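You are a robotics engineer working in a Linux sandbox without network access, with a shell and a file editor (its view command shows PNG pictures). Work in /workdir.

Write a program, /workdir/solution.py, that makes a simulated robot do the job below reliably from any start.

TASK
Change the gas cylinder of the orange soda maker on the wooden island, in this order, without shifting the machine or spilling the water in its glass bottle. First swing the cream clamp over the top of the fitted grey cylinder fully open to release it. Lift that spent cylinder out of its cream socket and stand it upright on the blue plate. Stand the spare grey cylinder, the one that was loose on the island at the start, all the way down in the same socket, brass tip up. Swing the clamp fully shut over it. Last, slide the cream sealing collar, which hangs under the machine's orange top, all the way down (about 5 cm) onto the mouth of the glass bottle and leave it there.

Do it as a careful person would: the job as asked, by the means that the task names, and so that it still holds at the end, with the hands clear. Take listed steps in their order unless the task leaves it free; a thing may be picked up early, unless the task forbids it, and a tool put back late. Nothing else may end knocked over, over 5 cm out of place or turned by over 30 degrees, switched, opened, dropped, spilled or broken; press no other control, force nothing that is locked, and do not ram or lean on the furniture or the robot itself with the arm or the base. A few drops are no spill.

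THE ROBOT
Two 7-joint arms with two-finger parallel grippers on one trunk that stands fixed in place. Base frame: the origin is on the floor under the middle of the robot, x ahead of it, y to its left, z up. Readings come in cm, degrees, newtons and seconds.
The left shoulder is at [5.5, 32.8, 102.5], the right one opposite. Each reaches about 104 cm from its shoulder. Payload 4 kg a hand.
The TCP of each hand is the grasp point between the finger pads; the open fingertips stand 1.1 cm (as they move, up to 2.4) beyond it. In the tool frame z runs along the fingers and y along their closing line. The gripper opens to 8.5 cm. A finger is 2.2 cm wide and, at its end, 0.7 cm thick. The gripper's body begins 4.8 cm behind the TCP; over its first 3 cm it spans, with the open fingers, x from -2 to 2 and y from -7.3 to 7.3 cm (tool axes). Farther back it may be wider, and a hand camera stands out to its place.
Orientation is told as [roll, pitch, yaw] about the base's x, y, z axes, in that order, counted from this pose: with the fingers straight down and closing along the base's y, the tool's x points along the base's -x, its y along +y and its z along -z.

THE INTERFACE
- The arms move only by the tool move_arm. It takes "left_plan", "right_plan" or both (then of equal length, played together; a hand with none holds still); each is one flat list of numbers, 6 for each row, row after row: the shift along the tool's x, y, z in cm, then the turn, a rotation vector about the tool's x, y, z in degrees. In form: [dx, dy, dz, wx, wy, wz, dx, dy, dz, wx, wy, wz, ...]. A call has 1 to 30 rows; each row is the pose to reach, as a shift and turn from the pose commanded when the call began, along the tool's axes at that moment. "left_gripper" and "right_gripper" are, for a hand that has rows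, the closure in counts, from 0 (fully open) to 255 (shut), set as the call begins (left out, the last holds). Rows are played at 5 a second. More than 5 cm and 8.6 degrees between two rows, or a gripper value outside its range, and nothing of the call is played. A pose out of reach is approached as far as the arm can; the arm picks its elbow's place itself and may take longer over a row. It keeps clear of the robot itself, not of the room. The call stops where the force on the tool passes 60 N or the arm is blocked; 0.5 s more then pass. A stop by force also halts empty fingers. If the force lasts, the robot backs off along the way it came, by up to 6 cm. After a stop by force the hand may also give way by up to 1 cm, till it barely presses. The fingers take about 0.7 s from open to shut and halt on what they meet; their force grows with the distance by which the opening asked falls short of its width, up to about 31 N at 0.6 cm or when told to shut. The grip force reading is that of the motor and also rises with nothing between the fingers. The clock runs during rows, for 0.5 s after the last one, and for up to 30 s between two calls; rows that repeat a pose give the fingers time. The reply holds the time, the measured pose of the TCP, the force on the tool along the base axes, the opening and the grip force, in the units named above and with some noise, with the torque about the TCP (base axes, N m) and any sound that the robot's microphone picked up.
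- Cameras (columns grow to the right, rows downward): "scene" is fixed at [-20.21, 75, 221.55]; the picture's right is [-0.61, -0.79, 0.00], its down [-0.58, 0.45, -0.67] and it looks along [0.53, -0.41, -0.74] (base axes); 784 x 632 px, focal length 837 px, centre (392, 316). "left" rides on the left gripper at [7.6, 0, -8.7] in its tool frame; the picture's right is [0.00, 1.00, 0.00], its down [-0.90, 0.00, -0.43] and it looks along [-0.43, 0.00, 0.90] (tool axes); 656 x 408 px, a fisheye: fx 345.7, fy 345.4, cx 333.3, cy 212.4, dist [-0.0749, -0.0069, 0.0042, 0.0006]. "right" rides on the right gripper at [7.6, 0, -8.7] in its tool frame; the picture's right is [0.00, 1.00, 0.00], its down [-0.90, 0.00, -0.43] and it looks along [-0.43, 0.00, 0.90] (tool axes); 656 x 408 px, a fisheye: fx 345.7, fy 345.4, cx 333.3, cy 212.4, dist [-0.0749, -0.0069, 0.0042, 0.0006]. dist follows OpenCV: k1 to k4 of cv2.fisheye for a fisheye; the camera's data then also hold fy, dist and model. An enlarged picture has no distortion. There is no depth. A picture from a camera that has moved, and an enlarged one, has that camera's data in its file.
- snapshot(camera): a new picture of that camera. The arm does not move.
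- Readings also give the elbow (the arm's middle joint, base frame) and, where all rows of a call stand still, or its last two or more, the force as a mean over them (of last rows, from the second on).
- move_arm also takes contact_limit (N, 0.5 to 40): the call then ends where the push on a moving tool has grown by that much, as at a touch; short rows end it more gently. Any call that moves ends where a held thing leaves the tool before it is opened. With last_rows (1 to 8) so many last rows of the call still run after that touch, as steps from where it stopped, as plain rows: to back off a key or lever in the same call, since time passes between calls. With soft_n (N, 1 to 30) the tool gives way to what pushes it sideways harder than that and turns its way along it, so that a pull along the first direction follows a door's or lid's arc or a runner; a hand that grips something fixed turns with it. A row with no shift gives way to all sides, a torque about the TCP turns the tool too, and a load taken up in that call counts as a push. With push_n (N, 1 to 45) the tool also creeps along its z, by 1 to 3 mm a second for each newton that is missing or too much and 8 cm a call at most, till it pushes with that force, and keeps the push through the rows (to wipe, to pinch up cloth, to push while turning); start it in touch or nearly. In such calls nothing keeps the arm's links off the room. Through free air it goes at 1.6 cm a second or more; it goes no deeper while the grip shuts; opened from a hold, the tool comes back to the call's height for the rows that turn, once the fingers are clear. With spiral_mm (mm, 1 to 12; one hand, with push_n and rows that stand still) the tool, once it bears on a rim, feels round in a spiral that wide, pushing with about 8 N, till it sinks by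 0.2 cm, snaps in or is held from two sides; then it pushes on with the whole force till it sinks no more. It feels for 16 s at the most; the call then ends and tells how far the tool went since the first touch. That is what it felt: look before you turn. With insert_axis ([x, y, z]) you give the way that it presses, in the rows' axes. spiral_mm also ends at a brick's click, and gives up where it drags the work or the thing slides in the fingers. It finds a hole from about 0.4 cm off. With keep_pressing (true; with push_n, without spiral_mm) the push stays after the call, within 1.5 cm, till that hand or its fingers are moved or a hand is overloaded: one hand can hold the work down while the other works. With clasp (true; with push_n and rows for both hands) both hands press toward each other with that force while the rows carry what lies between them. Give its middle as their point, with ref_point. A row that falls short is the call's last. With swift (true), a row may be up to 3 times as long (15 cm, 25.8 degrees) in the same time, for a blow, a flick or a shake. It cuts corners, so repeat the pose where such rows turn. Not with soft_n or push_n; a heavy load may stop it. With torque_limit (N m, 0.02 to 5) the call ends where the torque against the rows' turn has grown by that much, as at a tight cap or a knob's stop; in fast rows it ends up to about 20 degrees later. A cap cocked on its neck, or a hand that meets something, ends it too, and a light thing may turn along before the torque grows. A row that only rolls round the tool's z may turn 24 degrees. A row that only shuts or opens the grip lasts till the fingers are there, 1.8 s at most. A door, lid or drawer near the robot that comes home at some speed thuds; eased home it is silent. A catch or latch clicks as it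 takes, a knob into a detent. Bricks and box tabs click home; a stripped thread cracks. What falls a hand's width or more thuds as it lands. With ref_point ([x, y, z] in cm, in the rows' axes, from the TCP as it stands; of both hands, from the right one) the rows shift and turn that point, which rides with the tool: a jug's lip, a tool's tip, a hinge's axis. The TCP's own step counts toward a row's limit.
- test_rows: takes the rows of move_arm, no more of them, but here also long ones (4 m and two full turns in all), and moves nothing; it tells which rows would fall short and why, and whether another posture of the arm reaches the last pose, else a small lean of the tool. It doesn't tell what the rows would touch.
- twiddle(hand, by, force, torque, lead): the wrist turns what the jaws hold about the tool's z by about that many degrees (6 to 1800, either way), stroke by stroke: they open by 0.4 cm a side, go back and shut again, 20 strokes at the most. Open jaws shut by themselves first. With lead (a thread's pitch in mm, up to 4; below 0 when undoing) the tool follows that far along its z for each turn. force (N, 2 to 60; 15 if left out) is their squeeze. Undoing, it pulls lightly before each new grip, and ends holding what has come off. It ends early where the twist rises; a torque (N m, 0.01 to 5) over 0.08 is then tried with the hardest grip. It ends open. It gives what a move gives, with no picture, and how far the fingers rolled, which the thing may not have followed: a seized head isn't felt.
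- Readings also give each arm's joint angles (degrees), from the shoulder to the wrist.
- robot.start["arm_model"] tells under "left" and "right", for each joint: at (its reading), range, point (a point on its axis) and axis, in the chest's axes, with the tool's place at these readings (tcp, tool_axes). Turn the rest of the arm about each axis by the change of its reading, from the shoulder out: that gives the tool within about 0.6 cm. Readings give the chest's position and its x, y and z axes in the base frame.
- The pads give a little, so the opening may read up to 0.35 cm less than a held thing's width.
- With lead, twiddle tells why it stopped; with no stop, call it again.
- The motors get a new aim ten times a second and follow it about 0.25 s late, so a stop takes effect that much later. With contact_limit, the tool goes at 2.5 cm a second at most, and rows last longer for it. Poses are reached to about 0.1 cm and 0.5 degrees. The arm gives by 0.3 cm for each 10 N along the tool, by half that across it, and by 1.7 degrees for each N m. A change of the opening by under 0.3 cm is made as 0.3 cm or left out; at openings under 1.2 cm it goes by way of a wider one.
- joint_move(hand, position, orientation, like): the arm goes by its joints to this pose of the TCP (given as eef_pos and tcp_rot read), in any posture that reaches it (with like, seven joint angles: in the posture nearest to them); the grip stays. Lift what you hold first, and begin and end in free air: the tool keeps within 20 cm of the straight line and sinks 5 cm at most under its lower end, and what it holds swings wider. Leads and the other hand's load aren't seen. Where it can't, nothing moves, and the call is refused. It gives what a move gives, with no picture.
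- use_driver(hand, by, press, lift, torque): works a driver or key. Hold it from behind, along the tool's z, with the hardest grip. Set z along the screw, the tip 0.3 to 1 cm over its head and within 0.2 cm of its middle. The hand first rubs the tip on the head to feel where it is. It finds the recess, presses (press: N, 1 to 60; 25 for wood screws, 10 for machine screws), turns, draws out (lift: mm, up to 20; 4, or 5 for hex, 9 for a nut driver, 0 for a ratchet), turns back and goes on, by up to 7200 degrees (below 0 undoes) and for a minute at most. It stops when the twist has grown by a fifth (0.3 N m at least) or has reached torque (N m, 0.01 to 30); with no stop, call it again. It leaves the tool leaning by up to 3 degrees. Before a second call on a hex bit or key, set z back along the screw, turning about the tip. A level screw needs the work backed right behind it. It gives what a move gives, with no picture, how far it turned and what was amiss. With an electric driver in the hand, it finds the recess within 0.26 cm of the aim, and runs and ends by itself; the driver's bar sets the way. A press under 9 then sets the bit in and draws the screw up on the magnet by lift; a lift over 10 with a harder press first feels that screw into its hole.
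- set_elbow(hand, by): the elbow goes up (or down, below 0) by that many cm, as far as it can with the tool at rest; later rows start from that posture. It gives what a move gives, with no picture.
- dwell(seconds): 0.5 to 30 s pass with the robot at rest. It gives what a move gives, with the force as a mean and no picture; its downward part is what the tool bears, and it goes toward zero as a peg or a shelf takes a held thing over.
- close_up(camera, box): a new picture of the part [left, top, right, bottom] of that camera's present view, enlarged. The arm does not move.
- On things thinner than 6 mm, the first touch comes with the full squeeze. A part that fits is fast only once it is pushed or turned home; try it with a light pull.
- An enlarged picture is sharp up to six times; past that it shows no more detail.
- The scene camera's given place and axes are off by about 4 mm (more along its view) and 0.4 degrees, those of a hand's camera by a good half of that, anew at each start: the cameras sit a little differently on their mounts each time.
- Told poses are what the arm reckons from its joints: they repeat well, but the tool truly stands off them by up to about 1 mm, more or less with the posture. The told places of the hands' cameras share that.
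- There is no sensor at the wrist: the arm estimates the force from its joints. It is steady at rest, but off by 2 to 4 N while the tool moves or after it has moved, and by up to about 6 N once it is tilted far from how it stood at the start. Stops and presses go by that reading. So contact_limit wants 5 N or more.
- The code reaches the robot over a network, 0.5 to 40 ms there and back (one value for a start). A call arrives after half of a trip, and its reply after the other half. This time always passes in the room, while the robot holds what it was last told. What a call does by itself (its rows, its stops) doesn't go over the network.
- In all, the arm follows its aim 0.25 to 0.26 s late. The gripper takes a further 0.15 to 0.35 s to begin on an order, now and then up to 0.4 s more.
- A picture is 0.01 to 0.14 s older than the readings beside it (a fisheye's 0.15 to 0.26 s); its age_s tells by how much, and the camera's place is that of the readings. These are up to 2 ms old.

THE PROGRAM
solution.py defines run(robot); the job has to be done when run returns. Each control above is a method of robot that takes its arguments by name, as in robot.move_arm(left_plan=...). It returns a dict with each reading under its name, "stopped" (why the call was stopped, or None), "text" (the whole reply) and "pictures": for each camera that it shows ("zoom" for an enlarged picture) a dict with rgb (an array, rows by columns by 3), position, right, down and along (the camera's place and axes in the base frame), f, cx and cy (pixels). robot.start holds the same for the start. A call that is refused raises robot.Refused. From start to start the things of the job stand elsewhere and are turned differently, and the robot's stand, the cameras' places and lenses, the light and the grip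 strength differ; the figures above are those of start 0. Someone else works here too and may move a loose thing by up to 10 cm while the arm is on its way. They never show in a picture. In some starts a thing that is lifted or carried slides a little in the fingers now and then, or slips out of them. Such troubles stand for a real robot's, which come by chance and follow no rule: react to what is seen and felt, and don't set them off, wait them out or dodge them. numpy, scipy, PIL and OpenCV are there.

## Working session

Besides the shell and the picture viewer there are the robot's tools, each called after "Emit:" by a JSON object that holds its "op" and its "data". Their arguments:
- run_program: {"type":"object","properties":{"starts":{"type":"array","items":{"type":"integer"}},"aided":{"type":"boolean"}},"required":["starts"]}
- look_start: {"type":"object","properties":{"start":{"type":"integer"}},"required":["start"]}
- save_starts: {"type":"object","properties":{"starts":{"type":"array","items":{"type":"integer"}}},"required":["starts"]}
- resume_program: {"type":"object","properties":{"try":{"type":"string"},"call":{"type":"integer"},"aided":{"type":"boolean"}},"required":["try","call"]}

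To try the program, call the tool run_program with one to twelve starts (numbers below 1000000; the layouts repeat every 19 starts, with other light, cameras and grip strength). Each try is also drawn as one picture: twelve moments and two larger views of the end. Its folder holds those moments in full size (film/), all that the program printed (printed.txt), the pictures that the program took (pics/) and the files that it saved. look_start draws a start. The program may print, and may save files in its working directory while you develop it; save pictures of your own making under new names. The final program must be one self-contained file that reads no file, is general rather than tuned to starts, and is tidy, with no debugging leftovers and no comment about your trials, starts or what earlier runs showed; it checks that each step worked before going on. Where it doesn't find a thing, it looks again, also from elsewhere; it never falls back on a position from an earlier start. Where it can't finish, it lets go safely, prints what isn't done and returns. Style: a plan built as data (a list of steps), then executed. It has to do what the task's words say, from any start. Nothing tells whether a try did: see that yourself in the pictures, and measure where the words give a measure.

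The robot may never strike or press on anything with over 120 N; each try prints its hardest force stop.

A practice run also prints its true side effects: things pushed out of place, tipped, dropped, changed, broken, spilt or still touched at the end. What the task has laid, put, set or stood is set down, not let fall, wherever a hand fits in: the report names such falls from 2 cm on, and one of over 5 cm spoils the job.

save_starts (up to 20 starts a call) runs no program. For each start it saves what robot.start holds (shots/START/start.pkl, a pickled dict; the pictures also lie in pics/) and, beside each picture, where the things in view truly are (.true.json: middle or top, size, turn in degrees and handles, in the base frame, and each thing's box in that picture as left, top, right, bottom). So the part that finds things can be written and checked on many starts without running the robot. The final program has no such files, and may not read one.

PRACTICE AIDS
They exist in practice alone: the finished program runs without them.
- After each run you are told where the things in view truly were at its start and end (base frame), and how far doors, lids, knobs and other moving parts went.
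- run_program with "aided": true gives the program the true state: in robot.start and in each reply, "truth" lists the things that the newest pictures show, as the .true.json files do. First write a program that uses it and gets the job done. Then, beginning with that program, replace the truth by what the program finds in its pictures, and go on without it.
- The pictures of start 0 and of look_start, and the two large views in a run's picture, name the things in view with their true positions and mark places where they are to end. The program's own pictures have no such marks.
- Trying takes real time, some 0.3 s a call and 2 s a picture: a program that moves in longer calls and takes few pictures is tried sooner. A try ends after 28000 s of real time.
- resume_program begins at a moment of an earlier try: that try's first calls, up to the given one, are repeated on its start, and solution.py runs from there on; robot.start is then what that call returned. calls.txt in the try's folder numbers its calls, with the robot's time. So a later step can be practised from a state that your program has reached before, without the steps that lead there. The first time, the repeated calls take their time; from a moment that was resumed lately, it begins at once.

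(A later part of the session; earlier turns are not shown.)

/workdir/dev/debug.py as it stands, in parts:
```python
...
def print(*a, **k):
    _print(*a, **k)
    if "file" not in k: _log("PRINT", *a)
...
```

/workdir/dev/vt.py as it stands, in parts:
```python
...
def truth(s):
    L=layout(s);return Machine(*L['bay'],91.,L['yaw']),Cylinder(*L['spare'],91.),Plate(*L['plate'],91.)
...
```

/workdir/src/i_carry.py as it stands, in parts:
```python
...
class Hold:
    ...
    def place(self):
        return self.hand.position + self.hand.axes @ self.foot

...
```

```bash
cd /workdir; cat src/i_carry.py src/j_steps.py
```

```text
# ---------------------------------------------------------------- holding a cylinder

@dataclass(frozen=True)
class Hold:
    """How a cylinder lies between the pads of a hand."""
    hand: Hand
    height: float       # of the pads over its foot
    tilt: float         # about the pads' closing line
    depth: float        # of its axis beyond the TCP
    aside: float = 0.0  # of its axis along the closing line

    LEAST_HITS = 40

    @property
    def axis(self):
        return turn((0, 1, 0), self.tilt)[:, 0]

    @property
    def foot(self):
        return np.array([0.0, self.aside, self.depth]) - self.height * self.axis

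    @property
    def place(self):
        return self.hand.position + self.hand.axes @ self.foot

    @property
    def cylinder(self):
        return Cylinder(*self.place, *np.degrees(np.arcsin((self.hand.axes @ self.axis)[:2])))

    def parts(self):
        return self.cylinder.parts()

    def pose(self, foot, yaw):
        """The tool pose that holds the cylinder upright with its foot at the given place."""
        axes = aim(yaw) @ turn((0, 1, 0), -self.tilt)
        return foot - axes @ self.foot, axes


class Grip:
    """Follows a cylinder from the moment it is gripped, by comparing how it looks with how it looked."""

    def __init__(self, world, hand, name):
        self.world, self.hand, self.name = world, hand, name
        up, foot = UP @ hand.axes, (world.things[name].place - hand.position) @ hand.axes
        pad = foot - foot[0] / up[0] * up
        self.hold = Hold(hand, -foot[0], -np.degrees(np.arcsin(up[2])), pad[2])
        self.seen = fit(world.picture(hand), self.hold, {"height": 0.3, "depth": 0.2, "aside": 0.3}).thing
        self.unloaded = hand.force[2]

    @property
    def bearing(self):
        """Whether the hand carries the cylinder's weight."""
        return self.hand.force[2] < self.unloaded - 0.5 * CYLINDER_WEIGHT

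    @property
    def sound(self):
        """Whether the cylinder still lies well enough in the hand for exact work."""
        return self.hold.height < HIGHEST_GRIP and abs(self.hold.tilt) < 3.0

    def see(self, picture):
        """The best fit of the cylinder as slid along the pads and tilted about them."""
        best = fit(picture, self.seen, {"height": 0.4, "tilt": 0.7})
        if best.hits < 2 * best.misses or not best.convincing:
            for slide, tilt in itertools.product(np.arange(-1.0, 8.0), (0.0, -7.0, 7.0)):
                found = fit(picture, moved(self.seen, ("height", "tilt"), (slide, tilt)), {"height": 0.4, "tilt": 2.0})
                if found.hits - found.misses > best.hits - best.misses + 8:
                    best = found
        return best

    def check(self):
        """Take up any clear slide or tilt of the cylinder in the hand; returns the hand's picture."""
        picture = self.world.picture(self.hand)
        found = self.see(picture)
        for name, least in (("height", 0.12), ("tilt", 2.0)):
            change = getattr(found.thing, name) - getattr(self.seen, name)
            if found.convincing and abs(change) > least:
                self.hold, self.seen = (moved(hold, [name], [change]) for hold in (self.hold, self.seen))
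        self.world.things[self.name] = self.hold.cylinder
        return picture

    def lead(self, feet, yaws, step, **limits):
        """Take the upright cylinder's foot through the given places; False if the hand was stopped."""
        return self.hand.move([self.hold.pose(foot, yaw) for foot, yaw in zip(feet, yaws)], step, **limits)

    def go(self, foot, step, **limits):
        return self.lead([foot] * 2, [self.hand.yaw] * 2, step, **limits)

    def lift(self, height):
        """Raise the foot to a height; the arm gives way under the load, so this may take a few moves."""
        foot = np.r_[self.hold.place[:2], height]
        for _ in range(4):
            if not self.go(foot, 0.4) or self.hold.place[2] > height - 0.3:
                break


# ---------------------------------------------------------------- moving a cylinder

SOCKET_SEARCH = np.vstack([np.zeros(3), 0.38 * heading(np.array([0.0, 180.0, 60.0, 240.0, 120.0, 300.0])),
                           0.7 * heading(np.arange(0.0, 360.0, 30.0))])


def carry_map(world, hand, without):
    return CarryMap(world.space(hand, without), world.machine, world.island)


def plan_transfer(world, name, goals, without=()):
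    """The arm that takes a standing cylinder to one of the goals most easily, and its way; or None."""
    plans, start = [], world.things[name].place
    for hand in world.hands:
        chart = carry_map(world, hand, (name, *without))
        way = chart.way(start, chart.access(start[None]), goals, chart.access(goals))
        plans += [(hand, way)] * bool(way)
    return min(plans, key=lambda plan: plan[1].cost, default=None)


def pick_up(world, name, goals):
    plan = plan_transfer(world, name, goals)
    if not plan:
        raise Trouble(f"no arm has room to carry the {TITLES[name]}")
    hand, yaw = plan[0], plan[1].yaws[0]
    world.go_to_work(hand, hand.model.posture(*grasp_pose(world.things[name].place, yaw, STAND_OFF)), OPEN)
    for back in (5.5, 0.0):
        world.look(hand, name)
        hand.advance(*grasp_pose(world.things[name].place, yaw, back))
    world.look(hand, name)
    hand.set_fingers(SHUT)
    if abs(hand.gap - 2 * CYLINDER_RADIUS) > 0.5:
        hand.set_fingers(OPEN)
        raise Changed(f"the fingers did not close on the {TITLES[name]}")
    world.grip = Grip(world, hand, name)
    if world.socket is None and name == "spent":
        # The pads centre the cylinder, so what looks like an offset is the camera's own.
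        world.socket = world.things[name].place - world.grip.seen.aside * hand.axes[:, 1]


def keep_watch(world, needed=None):
    """Make sure that the cylinder hangs in the hand and that the other things stand as known."""
    grip = world.grip
    world.look(grip.hand, needed, grip.check())
    if grip.hand.stopped or not grip.bearing:
        raise Changed(f"the {TITLES[grip.name]} slipped or touched something")


def carry(world, goals):
    """Take the held cylinder, low over the island, to above the best of the goals; returns that goal."""
    grip, hand = world.grip, world.grip.hand
    world.rest(world.other(hand))
    chart = carry_map(world, hand, (grip.name,))
    way = chart.way(grip.hold.place, 1.0 + 2.0 * np.abs(YAWS - hand.yaw) ** 1.5, goals, chart.access(goals))
    if not way:
        raise Trouble(f"there is no free way for the {TITLES[grip.name]}")
    grip.lift(way.feet[0, 2])
    keep_watch(world)
    effort = np.cumsum(np.linalg.norm(np.diff(np.c_[way.feet, way.yaws / 3.0], axis=0), axis=1))
    for piece in np.split(np.arange(1, len(way.feet)), np.searchsorted(effort, np.arange(9.0, effort[-1] - 2.0, 9.0))):
        grip.lead(way.feet[piece], way.yaws[piece], 0.9, contact_limit=7.0)
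        stopped = hand.stopped
        hand.lift_elbow()
        keep_watch(world)
        if stopped:
            raise Changed(f"the {TITLES[grip.name]} slipped or touched something")
    return goals[np.linalg.norm(goals[:, :2] - way.feet[-1, :2], axis=1).argmin()]


def lower(world, foot):
    """Lower the held cylinder until it touches; True if it then stands as deep as the given place."""
    grip, hand = world.grip, world.grip.hand
    grip.go(foot - 0.7 * UP, 0.2, contact_limit=6.0)
    grip.check()
    if grip.hold.place[2] > foot[2] + 0.7:
        return False
    while grip.bearing and grip.hold.place[2] > foot[2] - 0.7 and not hand.stopped:
        hand.move([(hand.position - 0.1 * UP, hand.axes)] * 3)
    grip.check()
    return not grip.bearing


def let_go(world):
    """Open the fingers round a cylinder that stands, draw back, and see that it does stand."""
    grip, hand = world.grip, world.grip.hand
    if grip.hold.cylinder.lean > 1.5:
        grip.go(grip.hold.place, 0.2, contact_limit=8.0)
    world.note(grip.name, Cylinder(*grip.hold.place))
    hand.set_fingers(OPEN)
    world.grip, hand.inserted = None, STAND_OFF
    hand.withdraw()
    world.look(hand, grip.name)


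def put_aside(world):
    """Stand the held cylinder on the nearest safe place."""
    grip = world.grip
    grip.check()
    if grip.bearing or not world.support(grip.name):
        if not lower(world, carry(world, carry_map(world, grip.hand, (grip.name,)).free_places())):
            raise Changed(f"the {TITLES[grip.name]} does not stand")
    let_go(world)


def fetch(world, name, goals):
    """Bring a cylinder to above one of the goals, gripping it anew if it has slipped; returns that goal."""
    grip = world.grip
    if grip and (grip.name != name or not grip.sound or (not grip.bearing and world.support(name))):
        put_aside(world)
    if not world.grip:
        pick_up(world, name, goals)
    return carry(world, goals)


# ---------------------------------------------------------------- the steps

def survey(world):
    for hand in world.hands:
        if hand.position[2] < WORKTOP + 35.0:
            hand.move([(hand.position + 20.0 * UP, turn((0, 1, 0), -38.0) @ hand.axes)], 3.0)
    for hand in world.hands:
        world.rest(hand)
    pictures = [world.picture()] + [world.picture(hand) for hand in world.hands]
    world.search("machine", Machine(), pictures)
    world.things["spent"] = world.machine.fitted
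    world.align_scene_camera(pictures[0])
    world.search("plate", Plate(), pictures)
    world.search("spare", Cylinder(), pictures)


def reach_for(world, part, stroke, slants, rolls=(0,)):
    """Bring the shut fingers of the better-placed hand up to a part; returns the hand and the stroke's poses."""
    plans = [(*plan_push(world.space(hand, (part,)), hand.posture, world.machine, stroke, slants, rolls), hand)
             for hand in world.hands]
    merit, axes, posture, hand = max(plans, key=lambda plan: plan[0])
    if not np.isfinite(merit):
        raise Trouble(f"no arm has room to push the {part}")
    world.go_to_work(hand, posture, SHUT)
    for index in (1, 3):
        world.look(hand, "machine")
        path = stick_path(world.machine, stroke, axes)
        hand.advance(path[index], axes)
    return hand, [(position, axes) for position in path[4:-3]]


def measure(world, hand, part, values, doubt):
    """Draw the hand back and see where the clamp or the collar now is."""
    hand.withdraw()
    for viewer in (hand, None, world.other(hand)):
        machine = gauge(world.picture(viewer), world.machine, part, values, doubt, world.others("machine"))
        if machine:
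            world.things["machine"] = replace(world.machine, **{part: getattr(machine, part)})
            return
    raise Changed(f"the {part} cannot be seen")


def measure_clamp(world, hand):
    measure(world, hand, "clamp", np.linspace(0.0, CLAMP_OPEN, 5), 8.0)


def open_clamp(world):
    start = world.machine.clamp
    hand, poses = reach_for(world, "clamp", clamp_stroke(start, max(CLAMP_OPEN - 3.0, start + 8.0)), range(-40, 41, 10))
    hand.move(poses, 0.5, contact_limit=40.0)
    measure_clamp(world, hand)


def make_room(world, goals):
    """Stand the spare cylinder elsewhere if it is in the way of the spent one."""
    unhindered, plan = (plan_transfer(world, "spent", goals, without) for without in (("spare",), ()))
    if not unhindered or (plan and plan[1].cost < unhindered[1].cost + 250.0):
        return
    hand, way = unhindered
    chart = carry_map(world, hand, ("spare",))
    swept = np.vstack([hand.model.spheres(chart.postures(way.feet, way.yaws, back), OPEN_GAP)[:, :-1].reshape(-1, 4)
                       for back in (0.0, STAND_OFF)])
    places = chart.free_places()
    room = np.array([distances(swept, Cylinder(*place).obstacles()).min() for place in places])
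    if lower(world, fetch(world, "spare", places[room > min(4.0, room.max() - 0.5)])):
        let_go(world)


def remove_spent(world):
    def on_plate():
        plate = world.things["plate"]
        return np.array([plate.x, plate.y, world.machine.z + PLATE_FLOOR])

    if not world.grip and world.support("spent") == "socket":
        make_room(world, on_plate()[None])
    fetch(world, "spent", on_plate()[None])
    keep_watch(world, "plate")
    world.grip.go(on_plate() + 1.2 * UP, 0.5, contact_limit=7.0)
    if lower(world, on_plate()):
        let_go(world)


def insert_spare(world):
    def in_socket():
        known = world.machine.distance(world.socket) < 1.0
        return np.r_[world.socket[:2] if known else world.machine.place[:2], world.machine.z + SOCKET_FLOOR]

    fetch(world, "spare", in_socket()[None])
    grip, over_rim = world.grip, (SOCKET_RIM - SOCKET_FLOOR + 0.7) * UP
    for offset in SOCKET_SEARCH @ turn(UP, grip.hand.yaw).T:
        grip.go(in_socket() + offset + over_rim, 0.3, contact_limit=7.0)
        if lower(world, in_socket() + offset):
            return let_go(world)
        grip.lift(grip.hold.place[2] + 0.7)
        keep_watch(world)
    put_aside(world)


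def shut_clamp(world):
    hand, poses = reach_for(world, "clamp", clamp_stroke(world.machine.clamp, 5.0), range(-40, 41, 10))
    clicks = hand.clicks
    if hand.move(poses[:-1], 0.5, contact_limit=30.0):
        hand.press_home(clicks, 2.5)
    hand.shift(1.8 * UP, 0.6)
    measure_clamp(world, hand)


def lower_collar(world):
    stroke = collar_stroke(world.machine.collar, COLLAR_TRAVEL - 0.6)
    hand, poses = reach_for(world, "handle", stroke, range(-10, 91, 10), (0, -45, 45, -90, 90))
    clicks = hand.clicks
    hand.shift((poses[-2][0] - hand.position) * UP, 0.4)
    hand.press_home(clicks, 3.0)
    hand.shift(1.8 * UP, 0.6)
    measure(world, hand, "collar", np.linspace(0.0, COLLAR_TRAVEL, 4), 0.6)


def clear_hands(world):
    for hand in world.hands:
        world.rest(hand)
    world.look(world.hands[0])


# ---------------------------------------------------------------- the plan

@dataclass(frozen=True)
class Step:
    title: str
    act: Callable       # makes one attempt
    done: Callable      # judges by what was last seen and felt


def stands(name, support):
    return lambda world: not world.grip and world.support(name) == support


ATTEMPTS = 10
PLAN = [
    Step("find the soda maker, the plate and the spare cylinder", survey, lambda world: world.surveyed),
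    Step("swing the clamp open", open_clamp, lambda world: world.machine.clamp > CLAMP_OPEN - 6.0),
    Step("stand the spent cylinder on the plate", remove_spent, stands("spent", "plate")),
    Step("stand the spare cylinder in the socket", insert_spare, stands("spare", "socket")),
    Step("swing the clamp shut", shut_clamp, lambda world: world.machine.clamp < 2.0),
    Step("slide the collar down onto the bottle", lower_collar, lambda world: world.machine.collar > COLLAR_TRAVEL - 0.4),
    Step("take the hands clear", clear_hands, lambda world: all(map(world.resting, world.hands))),
]


def execute(world, step):
    for _ in range(ATTEMPTS):
        if step.done(world):
            return
        try:
            step.act(world)
        except Changed as change:
            print(f"Trying again to {step.title}: {change}.")
    if not step.done(world):
        raise Trouble(f"{ATTEMPTS} attempts failed")


def give_up(world):
    """Set down what is held and take the hands away from the things."""
    for step in (Step("set the cylinder down", put_aside, lambda world: not world.grip), PLAN[-1]):
        try:
            execute(world, step)
        except (Trouble, world.robot.Refused) as trouble:
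            print(f"Could not {step.title}: {trouble}.")
            return


def run(robot):
    world = World(robot)
    for index, step in enumerate(PLAN):
        try:
            execute(world, step)
        except (Trouble, robot.Refused) as trouble:
            print(f"Stopping: {trouble}.")
            give_up(world)
            print("Not done: " + "; ".join(step.title for step in PLAN[index:]) + ".")
            return
        print(f"Done: {step.title}.")
```

```bash
cd /workdir; cat src/c_vision.py src/d_find.py
```

```text
# ---------------------------------------------------------------- pictures

class Picture:
    """One camera picture, with the robot's own shape as spheres that may hide things."""

    def __init__(self, data, spheres, correction=0.0):
        self.eye = np.array(data["position"], float) + correction
        self.axes = np.array([data["right"], data["down"], data["along"]], float)
        self.focal = np.array([data["f"], data.get("fy", data["f"])], float)
        self.centre = np.array([data["cx"], data["cy"]], float) - 0.5
        self.lens = data["dist"] if data.get("model") == "fisheye" else None
        self.colour = cv2.GaussianBlur(np.log(data["rgb"].astype(np.float32) + 12.0), (0, 0), 0.8)
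        self.size = np.array(self.colour.shape[1::-1])
        self.spheres = spheres[np.linalg.norm(spheres[:, :3] - self.eye, axis=1) > spheres[:, 3] + 1.0] + [0, 0, 0, 0.55]

    def project(self, points):
        seen = (points - self.eye) @ self.axes.T
        if self.lens is None:
            scale = 1.0 / np.maximum(seen[..., 2], 1e-3)
        else:
            off = np.maximum(np.hypot(seen[..., 0], seen[..., 1]), 1e-9)
            angle = np.minimum(np.arctan2(off, seen[..., 2]), 1.5)
            scale = angle * np.polyval([*self.lens[::-1], 1.0], angle ** 2) / off
        return self.centre + self.focal * seen[..., :2] * scale[..., None]

    def sample(self, pixels):
        """Logarithms of red, green and blue at an array of pixel positions."""
        flat = pixels.reshape(-1, 2).astype(np.float32)
        padded = np.pad(flat, ((0, 1024 - len(flat) % 1024), (0, 0))).reshape(-1, 1024, 2)
        colours = cv2.remap(self.colour, padded, None, cv2.INTER_LINEAR, borderMode=cv2.BORDER_REPLICATE)
        return colours.reshape(-1, 3)[:len(flat)].reshape(*pixels.shape[:-1], 3)

    def shows(self, points, parts=()):
        """Whether each point lies in the picture with neither the robot nor parts before it."""
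        pixels = self.project(points)
        visible = np.all((pixels > 3) & (pixels < self.size - 4), axis=-1)
        if self.lens is not None:
            visible &= np.linalg.norm(pixels - self.centre, axis=-1) < 0.49 * self.size[0]
        offsets = self.spheres[:, :3] - self.eye
        depth = unit(points - self.eye) @ offsets.T
        grazed = (offsets ** 2).sum(axis=1) - depth ** 2 < self.spheres[:, 3] ** 2
        nearer = (depth > 0) & (depth < np.linalg.norm(points - self.eye, axis=-1)[..., None])
        visible &= ~(grazed & nearer).any(axis=-1)
        for solid, axes, origin in parts:
            visible[visible] = ~solid.hides((self.eye - origin) @ axes, (points[visible] - origin) @ axes)
        return visible

    def covered(self, parts):
        """Mask of the pixels that show the robot or the given parts."""
        mask = np.zeros(self.colour.shape[:2], np.uint8)
        loops = [solid.outline((self.eye - origin) @ axes, 0.5)[0] @ axes.T + origin for solid, axes, origin in parts]
        circle = heading(np.arange(0, 360, 20))[:, :2]
        for sphere in self.spheres:
            ray = unit(sphere[:3] - self.eye)
            right = unit(np.cross(ray, [0.01, 0.02, 1.0]))
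            if ray @ self.axes[2] > 0.3:
                loops.append(sphere[:3] + sphere[3] * circle @ np.array([right, np.cross(ray, right)]))
        for loop in loops:
            cv2.fillPoly(mask, [np.clip(self.project(loop), -5000, 5000).astype(np.int32)], 1)
        if self.lens is not None:
            rows, columns = np.indices(mask.shape)
            mask[np.hypot(columns - self.centre[0], rows - self.centre[1]) > 0.49 * self.size[0]] = 1
        return np.pad(mask, 1, constant_values=1).astype(bool)

    def probe(self, points, covered):
        """Colours at the points, and whether each one is in plain view."""
        pixels = self.project(points)
        cell = np.clip(np.rint(pixels) + 1, 0, self.size + 1).astype(int)
        return self.sample(pixels), ~covered[cell[..., 1], cell[..., 0]]


def pinkness(colour):
    """High on the orange machine; near zero on wood, cream, grey and blue."""
    return colour @ np.array([1.0, -1.6, 0.6], np.float32)


def blueness(colour):
    return colour[..., 2] - colour[..., 0]


def contrast(first, second):
    """Difference of two colours, in which a change of hue counts more than one of shade."""
    step = first - second
    shade = step.mean(axis=-1)
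    return np.sqrt(shade ** 2 + 2.0 * ((step - shade[..., None]) ** 2).sum(axis=-1))


# ---------------------------------------------------------------- fitting outlines

class Outline:
    """The visible outline of a thing in one picture, and the edges that lie across it."""

    def __init__(self, picture, thing, others):
        self.picture = picture
        parts = thing.parts()
        spacing = max(0.15, 5.0 * np.linalg.norm(parts[0][2] + 15 * UP - picture.eye) / picture.focal[0])
        self.local, normals = [], []
        for index, (solid, axes, origin) in enumerate(parts):
            points, along = solid.outline((picture.eye - origin) @ axes, spacing)
            keep = picture.shows(points @ axes.T + origin, parts[:index] + parts[index + 1:] + others)
            points, along = points[keep], along[keep]
            self.local.append(points)
            normals.append(unit(picture.project((points + 0.02 * along) @ axes.T + origin)
                                - picture.project(points @ axes.T + origin))[:, ::-1] * [1, -1])
        self.normals = np.vstack(normals)
        self.pixels = self.project(thing)

    def project(self, thing):
        return self.picture.project(np.vstack(
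            [points @ axes.T + origin for points, (_, axes, origin) in zip(self.local, thing.parts())]))

    def shift(self, thing):
        """How far each point moves across the outline if the thing lies as given."""
        return ((self.project(thing) - self.pixels) * self.normals).sum(axis=1)

    def edges(self, reach):
        """Edge strength from -reach to reach pixels across the outline."""
        across = np.arange(-reach - 1, reach + 2)[None, :, None, None] * self.normals[:, None, None]
        beside = np.array([-2.0, 0.0, 2.0])[:, None] * (self.normals[:, ::-1] * [1, -1])[:, None, None]
        strip = self.picture.sample(self.pixels[:, None, None] + across + beside)
        line = strip.mean(axis=2)
        oblique = contrast(strip[:, 1:-1, 0], strip[:, 1:-1, 2]) / 2
        return np.maximum(contrast(line[:, 2:], line[:, :-2]) - oblique, 0.0)


@dataclass(frozen=True)
class Fit:
    thing: Thing
    hits: int           # points of the visible outline that lie on an edge
    misses: int         # those that do not
    distance: float     # from the camera

    @property
    def convincing(self):
        return self.hits >= self.thing.LEAST_HITS and self.hits > 1.4 * self.misses

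    @property
    def exact(self):
        return self.convincing and self.hits > 2.8 * self.misses


def moved(thing, names, steps):
    return replace(thing, **{name: getattr(thing, name) + step for name, step in zip(names, steps)})


def best_trials(edges, slopes, trials, blur, total):
    """The trial steps that bring most of the outline onto edges, the best first."""
    last = edges.shape[1] - 1
    ridge = (edges >= ndimage.maximum_filter1d(edges, 3, axis=1)) * edges / (edges + 0.2)
    gain = np.max([ridge[:, np.clip(np.arange(last + 1) + offset, 0, last)] * np.exp(-0.5 * (offset / blur) ** 2)
                   for offset in range(-int(2 * blur) - 1, int(2 * blur) + 2)], axis=0)
    columns = np.clip(np.rint(trials @ slopes.T).astype(int) + last // 2, 0, last)
    merit = gain[np.arange(len(edges)), columns].mean(axis=1) - 0.004 * ((total + trials) ** 2).sum(axis=1)
    return trials[np.argsort(-merit)[:25]]


def fine_step(edges, slopes, total):
    """Robust least-squares step onto the nearest edges, and which points then lie on one."""
    rows, reach = np.arange(len(edges)), edges.shape[1] // 2
    ridge = (edges[:, 1:-1] >= edges[:, :-2]) & (edges[:, 1:-1] >= edges[:, 2:])
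    peak = (ridge * edges[:, 1:-1] * np.exp(-0.5 * (np.arange(1 - reach, reach) / 2.5) ** 2)).argmax(axis=1) + 1
    before, top, after = (edges[rows, peak + offset] for offset in (-1, 0, 1))
    miss = peak - reach + np.clip((after - before) / np.maximum(2 * (2 * top - before - after), 1e-6), -1, 1)
    strong = ridge[rows, peak - 1] * top / (top + 0.1)
    step = np.zeros_like(total)
    for _ in range(5):
        weight = strong / (1.0 + (miss - slopes @ step) ** 2) / 2.0
        step = np.linalg.solve(slopes.T @ (weight[:, None] * slopes) + np.eye(len(total)),
                               slopes.T @ (weight * miss) - total)
    return step, (np.abs(miss - slopes @ step) < 1.5) & (strong > 0.4)


def fit(picture, thing, doubt, others=()):
    """Move the thing, within the doubt given for each of its fields, onto the picture's edges."""
    names, scale = list(doubt), np.array(list(doubt.values()), float)
    others = [part for other in others for part in other.parts()]
    distance = np.linalg.norm(thing.place + 15.0 * UP - picture.eye)
    random = np.random.default_rng(0)
    total, spread = np.zeros(len(names)), np.eye(len(names))
    for searching in [True] * 4 + [False] * 3:
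        outline = Outline(picture, thing, others)
        if len(outline.pixels) < thing.LEAST_HITS:
            return Fit(thing, 0, 0, distance)
        slopes = np.column_stack([outline.shift(moved(thing, names, 0.02 * step)) / 0.02 for step in np.diag(scale)])
        if searching:
            sway = np.sqrt(((slopes @ spread) * slopes).sum(axis=1))
            trials = random.multivariate_normal(np.zeros(len(names)), spread, 2500)
            trials[0] = 0.0
            best = best_trials(outline.edges(int(np.clip(3.0 * np.percentile(sway, 90), 4, 90))),
                               slopes, trials, max(0.7, 0.15 * np.percentile(sway, 75)), total)
            step = best[0]
            spread = (best - step).T @ (best - step) / len(best) + 0.04 * spread
        else:
            step, on_edge = fine_step(outline.edges(4), slopes, total)
        total += step
        thing = moved(thing, names, step * scale)
    return Fit(thing, int(on_edge.sum()), int((~on_edge).sum()), distance)


# ---------------------------------------------------------------- finding the things

AROUND = heading(np.arange(0.0, 360.0, 22.5))


def disc_score(picture, covered, places, height, inner, outer, feature, full):
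    """How much of a ring round each place is higher in the feature than a wider ring."""
    inside, inside_seen = picture.probe(places[:, None] + height * UP + inner * AROUND, covered)
    outside, outside_seen = picture.probe(places[:, None] + height * UP + outer * AROUND, covered)
    step = np.clip((feature(inside) - feature(outside)) / full, -1.0, 1.0)
    return (step * (inside_seen & outside_seen)).mean(axis=1)


def machine_score(picture, covered, places):
    return disc_score(picture, covered, places, 32.0, 4.5, 12.0, pinkness, 0.3)


def plate_score(picture, covered, places):
    return disc_score(picture, covered, places, 1.5, 8.5, 12.5, blueness, 0.8)


def cylinder_score(picture, covered, places):
    """How much the picture shows a grey column with a brass tip at each place."""
    aside = 4.6 * unit(np.cross(places - picture.eye, UP))[:, None]
    axis = places[:, None] + np.arange(3.0, 26.0, 2.0)[:, None] * UP
    (body, seen), (left, left_seen), (right, right_seen) = (
        picture.probe(axis + side * aside, covered) for side in (0, -1, 1))
    tip, tip_seen = picture.probe(places + 29.0 * UP, covered)
    grey = np.clip((blueness(body) - np.median(blueness(body)) - 0.25) / 0.25, -1.0, 1.0)
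    edge = np.minimum(np.where(left_seen, contrast(body, left), 0.3), np.where(right_seen, contrast(body, right), 0.3))
    column = (np.minimum(grey, edge / 0.4 - 0.2) * seen).mean(axis=1)
    brass = np.clip((blueness(body[:, -1]) - blueness(tip)) / 0.4 - 1.0, -1.0, 1.0) * (tip_seen & seen[:, -1])
    return column + 0.4 * np.minimum(brass, 2.0 * grey[:, -1])


def likely_places(pictures, score, area, others):
    """The best few peaks of a score, summed over the pictures, within an area of the island's top."""
    xs, ys = (np.arange(low, high, 1.25) for low, high in area)
    places = np.stack(np.meshgrid(xs, ys, [WORKTOP]), axis=-1).reshape(-1, 3)
    parts = [part for other in others for part in other.parts()]
    total = sum(ndimage.maximum_filter(score(picture, picture.covered(parts), places).reshape(len(ys), -1), 3)
                for picture in pictures)
    tall = [shape for other in others for shape in other.obstacles() if shape[-1] > WORKTOP + 3.0]
    if score is cylinder_score:
        total *= distances(np.c_[places + 2.0 * UP, 0.0 * places[:, 0]], tall).reshape(total.shape) > 2.0
    total = ndimage.gaussian_filter(total, 1.5)
    peaks = np.flatnonzero((total == ndimage.maximum_filter(total, 5)) & (total > 0.05))
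    return places[peaks[np.argsort(-total.ravel()[peaks])[:5]]]


def machine_guesses(pictures, machine, top):
    """The machine with its orange top over the given place, in the turns that match the edges best."""
    def merit(guess):
        strength = np.concatenate([Outline(picture, guess, []).edges(5).max(axis=1) for picture in pictures])
        return -(strength / (strength + 0.3)).sum() / (len(strength) + 20)

    return sorted((replace(machine.at(top - 10.2 * heading(yaw)), yaw=yaw) for yaw in range(0, 360, 15)), key=merit)[:6]


def sighting(pictures, thing, doubt, others):
    """The convincing fit from the nearest camera, if there is one."""
    for picture in sorted(pictures, key=lambda picture: np.linalg.norm(picture.eye - thing.place)):
        found = fit(picture, thing, doubt, others)
        if found.convincing:
            return found
    return None


def seek(pictures, thing, area, others):
    """Find a thing of the given kind anywhere within the area."""
    score = {Machine: machine_score, Plate: plate_score, Cylinder: cylinder_score}[type(thing)]
    for place in likely_places(pictures, score, area, others):
        if isinstance(thing, Machine):
            guesses, doubt = machine_guesses(pictures, thing, place), {"x": 2.0, "y": 2.0, "yaw": 8.0}
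        else:
            guesses, doubt = [thing.at((*place[:2], thing.z))], {"x": 2.0, "y": 2.0}
        for guess in guesses:
            found = sighting(pictures, guess, doubt, others)
            if found:
                return found
    return None


def gauge(picture, machine, part, values, doubt, others):
    """The machine with its clamp or collar where the picture shows it, or None."""
    fits = [fit(picture, replace(machine, **{part: value}), {"x": 0.2, "y": 0.2, "z": 0.2, "yaw": 0.3, part: doubt}, others)
            for value in values]
    best = max(fits, key=lambda found: found.hits - found.misses)
    return best.thing if best.convincing else None
```

```bash
cd /workdir/dev; ls; for f in build.sh debug.py ed.py lg.sh vt.py pl.py t.py; do echo "#### $f"; cat $f; done; ls ../runs
```

```text
base.py
build.sh
cam.py
col.py
collect.py
data.py
debug.py
det.py
ed.py
kin.py
lg.sh
mont.py
phys.py
pl.py
slip.py
t.py
t1.py
t2.py
torque.py
tune.py
vt.py
#### build.sh
cd /workdir/src; cat [a-z]_*.py > /workdir/solution.py
[ "$1" = d ] && cat ../dev/debug.py >> /workdir/solution.py
cd /workdir; python3 -m pyflakes solution.py 2>/dev/null; python3 -c "import ast;ast.parse(open('/workdir/solution.py').read())"; wc -l solution.py
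#### debug.py


# ======== development logging
import time as _time, traceback as _tb, sys as _sys
np.set_printoptions(precision=2, suppress=True, linewidth=200)
_LOG = open("log.txt", "w"); _S = {"t": 0.0, "n": 0, "truth": None}
def _log(*a):
    print(f"[{_S['n']:3d} {_S['t']:6.1f}]", *a, file=_LOG, flush=True)
def _r(t):
    return "(" + " ".join(f"{v:.2f}" for v in t.__dict__.values() if isinstance(v, (int, float, np.floating))) + ")"
def _tr():
    out = []
    for t in _S["truth"] or []:
        n = t["name"]
        if "gas cyl" in n and "bay" not in n: out.append(f"cyl{t['centre']}/{t.get('tilt')}")
        elif "clamp" in n: out.append(f"clamp {t.get('now')}")
        elif "head" in n: out.append(f"collar {t.get('now')}")
        elif "bay" in n: out.append(f"bay{t['top']}")
        elif "plate" in n: out.append(f"plate{t['centre']}")
    return " ".join(out)
class _Robot:
    def __init__(s, robot): s._r = robot; s.start = robot.start; s.Refused = robot.Refused
    def __getattr__(s, name):
        def call(**k):
            _S["n"] += 1
            try: d = getattr(s._r, name)(**k)
            except s.Refused as e: _log(name, "REFUSED", e); raise
            _S["t"] = d.get("time", _S["t"]); _S["truth"] = d.get("truth", _S["truth"])
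            if name == "snapshot": _log("  snap", k["camera"], _tr() if k["camera"] != "scene" else ""); return d
            h = k.get("hand") or ("left" if "left_plan" in k else "right" if "right_plan" in k else _S.get("h", "left")); _S["h"] = h
            extra = [l[:150] for l in d["text"].split("\n") if not l.startswith(("left_", "right_", "chest", "time", "left joints", "right joints"))]
            lim = {a: b for a, b in k.items() if a.endswith(("gripper", "limit"))}
            _log(name, h[0], len(k.get(h + "_plan", [])) // 6 or "", lim or "", d[h + "_eef_pos"], d[h + "_tcp_rot"], "F", d[h + "_ft_force"], "gap", d[h + "_finger_gap"], "q", np.round(d[h + "_joint angles"]).astype(int), extra or "")
            return d
        return call
def _wrap(owner, name, show):
    old = owner[name] if isinstance(owner, dict) else getattr(owner, name)
    def new(*a, **k):
        t = _time.process_time(); res = old(*a, **k); _log("   ", name, show(res, *a, **k), f"{_time.process_time() - t:.1f}s"); return res
    if isinstance(owner, dict): owner[name] = new
    else: setattr(owner, name, new)
def _f(f): return f"{_r(f.thing)} {f.hits}/{f.misses} d{f.distance:.0f}" if f else "None"
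_wrap(World, "find", lambda res, w, name, *a: f"{name} {_f(res)}")
_wrap(globals(), "seek", lambda res, p, thing, *a: f"{type(thing).__name__} {_f(res)}")
_wrap(globals(), "gauge", lambda res, *a: _r(res) if res else None)
_wrap(globals(), "plan_push", lambda res, sp, *a: f"{sp.model.shoulder[1]:.0f} merit {res[0]:.2f} z {res[1][:, 2]} q {res[2].round()}")
_wrap(CarryMap, "way", lambda res, c, *a: f"{c.space.model.shoulder[1]:.0f} " + (f"cost {res.cost:.0f} {res.feet[0]} {res.yaws[0]:.0f} > {res.feet[-1]} {res.yaws[-1]:.0f} room {c.room(res.feet, res.yaws).min():.1f}" if res else "None"))
_wrap(Space, "route", lambda res, *a: len(res))
_wrap(Grip, "check", lambda res, g: f"hold {_r(g.hold)} last {_S.get('see')} foot {g.hold.place} unloaded {g.unloaded}")
_wrap(World, "align_scene_camera", lambda res, w, p: w.scene_correction)
_see = Grip.see
def _see2(g, p):
    res = _see(g, p); _S["see"] = f"{_r(res.thing)} {res.hits}/{res.misses} ref {_r(g.seen)}"; return res
Grip.see = _see2
_print = print
def print(*a, **k):
    _print(*a, **k)
    if "file" not in k: _log("PRINT", *a)
_run = run
def run(robot):
    try: _run(_Robot(robot))
    except Exception: _log(_tb.format_exc()); _print(_tb.format_exc()[-600:])
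    _print("calls", _S["n"], "t", _S["t"])
#### ed.py
import glob
def sub(a,b):
    fs=[f for f in sorted(glob.glob('/workdir/src/*.py')) if a in open(f).read()]
    assert len(fs)==1 and open(fs[0]).read().count(a)==1,(fs,a)
    s=open(fs[0]).read();open(fs[0],'w').write(s.replace(a,b))
#### lg.sh
# usage: lg.sh rundir from to [all]
awk -v a=$2 -v b=$3 '{n=substr($0,2,index($0," ")>4?index($0," ")-2:3)+0} n>=a&&n<=b' /workdir/runs/$1/log.txt | grep -v "snap scene" | { [ -z "$4" ] && grep -v -E "dwell|find |snap |seek Cylinder None" || cat; } | cut -c1-${W:-250}
#### vt.py
import sys,time;sys.path[:0]=['/workdir','/workdir/dev']
from solution import *
import solution as S
from cam import loadpic
from data import layout,start
np.set_printoptions(precision=2,suppress=True,linewidth=150)
def draw(d,things,k=2,spheres=np.zeros((0,4)),box=None):
    p=Picture(d,spheres);im=cv2.resize(d['rgb'],None,fx=k,fy=k,interpolation=cv2.INTER_CUBIC)
    for t in things:
        o=Outline(p,t,[q for u in things if u is not t for q in u.parts()])
        for x,y in (o.pixels+.5)*k-.5: cv2.circle(im,(int(x*16),int(y*16)),16,(0,255,0),-1,cv2.LINE_AA,4)
    if box: im=im[box[1]*k:box[3]*k,box[0]*k:box[2]*k]
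    return im
def save(ims,cols=2,name='a'):
    h=max(i.shape[0] for i in ims);w=max(i.shape[1] for i in ims)
    ims=[np.pad(i,((0,h-i.shape[0]),(0,w-i.shape[1]),(0,0))) for i in ims]
    while len(ims)%cols: ims.append(ims[0]*0)
    cv2.imwrite(f'/workdir/v/{name}.png',np.vstack([np.hstack(ims[i:i+cols]) for i in range(0,len(ims),cols)])[:,:,::-1])
def r(t): return {k:round(float(v),2) for k,v in t.__dict__.items()}
import glob
def truth(s):
    L=layout(s);return Machine(*L['bay'],91.,L['yaw']),Cylinder(*L['spare'],91.),Plate(*L['plate'],91.)
_M={}
def models(s=0):
    if not _M:
        st=start(0);_M.update({k:ArmModel(st,k) for k in('left','right')})
    return _M
def own(d,gap=8.5):
    """spheres of the hand that carries camera d"""
    C=np.array([d['right'],d['down'],d['along']]).T
    T=np.array([[0,1,0],[-.902,0,-.431],[-.431,0,.902]]).T
    R=C@T.T;p=d['position']-R@[7.6,0,-8.7];h=hand_spheres(gap)
    return np.c_[p+h[:,:3]@R.T,h[:,3]]
def tool(d):
    C=np.array([d['right'],d['down'],d['along']]).T
    T=np.array([[0,1,0],[-.902,0,-.431],[-.431,0,.902]]).T
    R=C@T.T;return d['position']-R@[7.6,0,-8.7],R
class FH:
    def __init__(s,d): s.position,s.axes=tool(d)
def pics(run,cam): return sorted((f[:-4] for f in glob.glob(f'/workdir/runs/{run}/pics/*_{cam}.png')),key=lambda f:int(f.split('/')[-1].split('_')[0]))
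def call_pics(run):
    """picture file for each snapshot call number"""
    calls=[int(l.split()[0]) for l in open(f'/workdir/runs/{run}/calls.txt') if 'snapshot' in l or 'close_up' in l]
    fs=sorted((f[:-4] for f in glob.glob(f'/workdir/runs/{run}/pics/*.png') if '/000_' not in f),key=lambda f:int(f.split('/')[-1].split('_')[0]))
    return dict(zip(calls,fs))
#### pl.py
from vt import *
M=models();OT={'left':'right','right':'left'};SG={'left':1,'right':-1}
REST={k:M[k].posture(np.array([44,SG[k]*40,141.]),aim(-10*SG[k],35),0.,1.) for k in M}
def space(k,things,without=()): return Space(M[k],[o for t in things for o in t.obstacles(without)],M[OT[k]].spheres(REST[OT[k]],8.5))
def push(m,things,stroke,slants,without,rolls=(0,)):
    out=[]
    for k in M:
        sp=space(k,things,without);me,ax,q=plan_push(sp,REST[k],m,stroke,slants,rolls)
        room=sp.clearance(sp.model.posture(stick_path(m,stroke,ax),ax,q[2]*sp.model.senses[2],np.sign(q[5]*sp.model.senses[5])),0).min()
        out.append(f"{k[0]}{me:.1f}/{room:.1f}({wrap(np.degrees(np.arctan2(ax[1,2],ax[0,2]))-m.yaw):.0f},{np.degrees(np.arcsin(-ax[2,2])):.0f},{np.degrees(np.arctan2(ax[2,1],ax[2,0])):.0f})" if me>-9 else k[0]+'-')
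    return ' '.join(out)
def island(m,sp,pl): return np.vstack([m.point([(u,v,0) for u in(-4.7,18.8) for v in(-7,7)]),sp.place+5*AROUND,pl.place+9*AROUND])
def carry(m,things,isl,a,b):
    out=[]
    for k in M:
        c=CarryMap(space(k,things),m,isl);w=c.way(a,c.access(a[None])[0],b[None],c.access(b[None]))
        out.append(f"{k[0]}{w.cost:.0f}({w.yaws[0]:.0f}>{w.yaws[-1]:.0f} r{c.room(w.feet,w.yaws).min():.1f} o{c.overhang(w.feet).max():.0f})" if w else k[0]+'-')
    return ' '.join(out)
if __name__=='__main__':
  for s in range(int(sys.argv[1]),19,2):
    m,sp,pl=truth(s);t=time.time();mo=replace(m,clamp=100);on=Cylinder(pl.x,pl.y,91.5);isl=island(m,sp,pl)
    print(s,'open',push(m,[m,m.fitted,sp,pl],clamp_stroke(0,90),range(-40,41,10),('clamp',)),'| out',carry(m,[mo,sp,pl],isl,m.fitted.place,on.place),'| in',carry(m,[mo,on,pl],isl,sp.place,m.fitted.place),
      '| shut',push(m,[m,m.fitted,on,pl],clamp_stroke(100,5),range(-40,41,10),('clamp',)),'| col',push(m,[m,m.fitted,on,pl],collar_stroke(0,5),range(10,91,10),('handle',)),round(time.time()-t))
#### t.py
from pl import *
def carry(m,things,isl,a,b):
    out=[]
    for k in M:
      for sw in (0,-25,25,-45,45):
        c=CarryMap(space(k,things),sw,m,isl);w=c.way(a,c.access(a[None])[0],b[None],c.access(b[None]))
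        if w: out.append((w.cost,f"{k[0]}{sw}:{w.cost:.0f}({w.yaws[0]:.0f}>{w.yaws[-1]:.0f} t{M[k].shoulder_torque(c.postures(w.feet,w.yaws),12).max():.1f})"))
    return ' '.join(o for _,o in sorted(out)[:4])
for s in range(int(sys.argv[1]),19,2):
    m,sp,pl=truth(s);mo=replace(m,clamp=100);on=Cylinder(pl.x,pl.y,91.5);isl=island(m,sp,pl)
    print(s,'out',carry(m,[mo,sp,pl],isl,m.fitted.place,on.place),'| in',carry(m,[mo,on,pl],isl,sp.place,m.fitted.place))
    if s in(9,11): print(s,'out w/o spare',carry(m,[mo,pl],isl,m.fitted.place,on.place))
002_start0
003_start0
004_start0
005_start0
006_start10
007_start0
008_start0
008_start19
008_start38
008_start57
008_start76
008_start95
012_start100
012_start101
012_start102
012_start103
013_start0
014_start0
014_start2
014_start5
015_start19
016_start38
```

```bash
cd /workdir/dev; sh build.sh; cat data.py; cat > t3.py <<'E'
from pl import *
for s in range(19):
    m,sp,pl=truth(s);print(s,'bay',m.place[:2],m.yaw,'spare',sp.place[:2],'plate',pl.place[:2])
E
python3 t3.py; (python3 t.py 0 > /tmp/t0.txt & python3 t.py 1 > /tmp/t1.txt; wait; cat /tmp/t0.txt /tmp/t1.txt | sort -n)
```

```text
1537 solution.py
import json,pickle,numpy as np,glob
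def things(s):
    out=[]
    for c in ['scene','left','right']: out+=json.load(open(f'/workdir/shots/{s}/pics/000_{c}.true.json'))['things']
    return out
def layout(s):
    T=[t for k in range(s%19,79,19) for t in things(k)]
    bay=[t for t in T if 'bay' in t['name']][0]
    return dict(bay=np.array(bay['top'][:2]),yaw=(bay['yaw']-90)%360,
      spare=np.array([t for t in T if 'gas cyl' in t['name'] and t['centre'][2]<107][0]['centre'][:2]),
      plate=np.array([t for t in T if 'plate' in t['name']][0]['centre'][:2]))
def start(s): return pickle.load(open(f'/workdir/shots/{s}/start.pkl','rb'))
0 bay [83.2 28.6] 90.0 spare [75.7  2.4] plate [40.4 32. ]
1 bay [71.4 19.6] 90.0 spare [76.8 -8.6] plate [30.8 49.7]
2 bay [ 64.4 -24.9] 45.0 spare [ 49.1 -52.4] plate [57.7 22.8]
3 bay [71.7 33.5] 90.0 spare [65.7 13.9] plate [38.4 49.4]
4 bay [ 54.3 -23.6] 45.0 spare [ 46.3 -40.7] plate [58.6 17.4]
5 bay [65.9 32.2] 90.0 spare [56.1 11.2] plate [19.3 52.8]
6 bay [ 52.2 -38.6] 45.0 spare [ 42.7 -66.2] plate [48.6  2.1]
7 bay [60.8 30.2] 90.0 spare [58.3  6.1] plate [35.4 64.8]
8 bay [ 64.4 -20.6] 45.0 spare [ 51.5 -45.3] plate [61.2 10.8]
9 bay [ 69.4 -22.3] 45.0 spare [ 54.9 -27.3] plate [87.2 17.4]
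10 bay [75.5 15.5] 90.0 spare [ 74.1 -10. ] plate [34.9 33.2]
11 bay [84.7 20.5] 90.0 spare [75.6  5.4] plate [50.9 45.1]
12 bay [67.5 12.8] 90.0 spare [74.1 -6.4] plate [42.2 52. ]
13 bay [86.1 26.1] 90.0 spare [79.   6.3] plate [67.5 59.6]
14 bay [63.1 36.7] 90.0 spare [68.5 23.3] plate [22.1 53.2]
15 bay [83.9 35.4] 90.0 spare [83.  10.2] plate [47.4 77.4]
16 bay [65.3 10.6] 90.0 spare [80.  -9.6] plate [35.9 42.3]
17 bay [78.1 20. ] 90.0 spare [ 81.8 -11.1] plate [39.7 51.3]
18 bay [70.5 27.6] 90.0 spare [73.9 -3.6] plate [33.5 50.8]
0 out l45:142(48>84 t31.9) l25:149(48>78 t33.2) l0:194(42>60 t33.9) l-25:249(36>-60 t34.0) | in l45:132(30>48 t31.9) l25:147(24>48 t33.2) l0:197(12>42 t33.9)
1 out l45:146(66>96 t31.6) l25:146(66>96 t32.5) r45:156(72>90 t33.7) l0:158(60>90 t32.4) | in r45:113(72>72 t33.1) l45:133(6>60 t32.5) l25:140(-12>60 t32.9) l-25:148(-42>48 t32.9)
2 out r-25:117(36>66 t31.3) r0:117(36>66 t31.0) r25:117(36>66 t29.3) r45:117(36>66 t27.3) | in r25:99(42>42 t19.9) r45:99(42>42 t17.3) r0:99(36>42 t22.6) r-25:100(18>42 t23.8)
3 out l0:215(36>78 t26.4) l25:215(36>78 t24.0) l45:216(36>84 t21.5) l-25:260(36>72 t27.5) | in l25:99(60>78 t31.8) l45:99(60>78 t30.9) l0:103(48>72 t31.9) l-25:122(30>60 t31.0)
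4 out l-25:212(-6>18 t33.1) l-45:219(-6>-48 t33.2) l0:221(-6>24 t32.1) | in r0:87(48>48 t17.4) r25:87(48>48 t14.9) r45:87(48>48 t12.8) r-25:112(30>48 t20.1)
5 out l25:239(36>126 t20.7) l45:243(36>126 t18.1) l0:288(36>114 t23.4) l-25:394(36>-30 t24.6) | in l45:92(60>84 t28.9) l25:94(54>78 t28.9) l0:106(42>72 t29.0) l-25:128(18>48 t27.4)
6 out r25:107(48>72 t18.1) r45:107(48>72 t15.5) r0:108(48>72 t20.8) r-25:161(36>72 t22.1) | in r45:96(42>42 t22.6) r25:97(36>42 t23.0) r0:97(24>42 t22.9) r-25:105(0>36 t21.4)
7 out l25:155(54>96 t21.1) l45:155(54>96 t18.8) l0:155(54>96 t23.6) l-25:190(48>90 t24.1) | in l45:90(54>84 t27.4) r45:93(78>78 t32.4) l25:96(54>78 t28.7) l0:117(42>66 t28.1)
8 out r-25:107(36>66 t29.3) r0:107(36>66 t28.6) r25:107(36>66 t26.4) r45:107(36>66 t24.1) | in r0:95(42>42 t22.6) r25:95(42>42 t19.9) r45:95(42>42 t17.3) r-25:96(24>42 t23.6)
9 out  | in r-25:83(48>48 t27.1) r0:83(48>48 t26.0) r25:83(48>48 t23.5) r45:83(48>48 t21.0)
9 out w/o spare 
10 out r45:142(60>60 t32.8) l45:146(48>90 t30.6) l25:162(48>78 t31.9) r25:172(48>54 t34.0) | in r45:125(60>60 t32.8) l45:133(6>48 t31.7) l25:135(-6>48 t32.3) r25:162(48>48 t34.0)
11 out  | in l45:167(30>42 t33.5) l25:219(30>36 t33.6)
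11 out w/o spare l45:180(42>66 t33.5) l25:230(36>60 t33.6)
12 out l25:186(60>78 t31.3) l45:186(60>78 t30.4) l0:187(48>78 t30.4) l-25:229(42>72 t30.6) | in r45:81(78>90 t31.9) r25:83(78>84 t32.1) r0:98(66>78 t33.0) r-45:109(60>72 t33.1)
13 out l45:223(36>42 t31.9) l25:234(36>42 t33.4) | in l45:159(30>42 t33.1) l25:217(18>36 t33.4)
14 out l25:149(48>120 t20.2) l45:151(54>120 t18.7) l0:173(48>108 t22.9) l-25:312(48>-30 t24.3) | in l45:80(66>84 t28.5) l25:80(66>84 t29.8) l0:96(60>72 t30.4) l-25:116(42>60 t28.8)
15 out l45:166(48>72 t31.2) l25:168(48>72 t32.7) l0:205(42>72 t33.6) l-45:252(36>12 t33.6) | in l45:127(24>48 t31.9) l25:134(12>48 t32.7) l0:190(-12>42 t33.6) l-45:228(-6>36 t33.6)
16 out r45:137(90>66 t31.3) r25:137(90>72 t32.3) r0:151(84>66 t33.2) r-25:154(78>78 t33.1) | in r45:89(66>90 t31.5) r25:89(60>90 t32.2) r0:94(42>84 t32.4) r-45:101(42>78 t32.5)
17 out l25:156(48>84 t32.1) l45:156(48>84 t30.7) l0:174(48>84 t33.6) l-25:214(42>-42 t33.7) | in 
18 out l45:122(72>96 t29.9) l25:122(72>96 t31.0) l0:135(66>90 t31.2) l-25:172(48>-42 t29.5) | in l45:116(24>72 t32.1) l25:117(18>72 t32.5) l0:126(0>66 t32.4) l-25:136(-6>48 t32.4)
```

```bash
cd /workdir; ls shots | head -100 | tr '\n' ' '; ls shots/9 shots/9/pics; cat dev/mont.py
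```

```text
0 1 10 11 12 13 14 15 16 17 18 19 2 20 21 22 23 24 25 26 27 28 29 3 30 31 32 33 34 35 36 37 38 39 4 40 41 42 43 44 45 46 47 48 49 5 50 51 52 53 54 55 56 57 58 59 6 60 61 62 63 64 65 66 67 68 69 7 70 71 72 73 74 75 76 77 78 8 9 shots/9:
pics
start.pkl

shots/9/pics:
000_left.json
000_left.png
000_left.true.json
000_right.json
000_right.png
000_right.true.json
000_scene.json
000_scene.png
000_scene.true.json
import sys
from PIL import Image
def mont(files,out,cols=2,scale=1.0):
    ims=[Image.open(f).convert('RGB') for f in files]
    ims=[i.resize((int(i.width*scale),int(i.height*scale)),Image.LANCZOS) for i in ims]
    w=max(i.width for i in ims);h=max(i.height for i in ims)
    m=Image.new('RGB',(w*min(cols,len(ims)),h*((len(ims)+cols-1)//cols)))
    for k,i in enumerate(ims): m.paste(i,((k%cols)*w,(k//cols)*h))
    m.save(out)
if __name__=='__main__':
    mont(sys.argv[4:],sys.argv[1],int(sys.argv[2]),float(sys.argv[3]))
```

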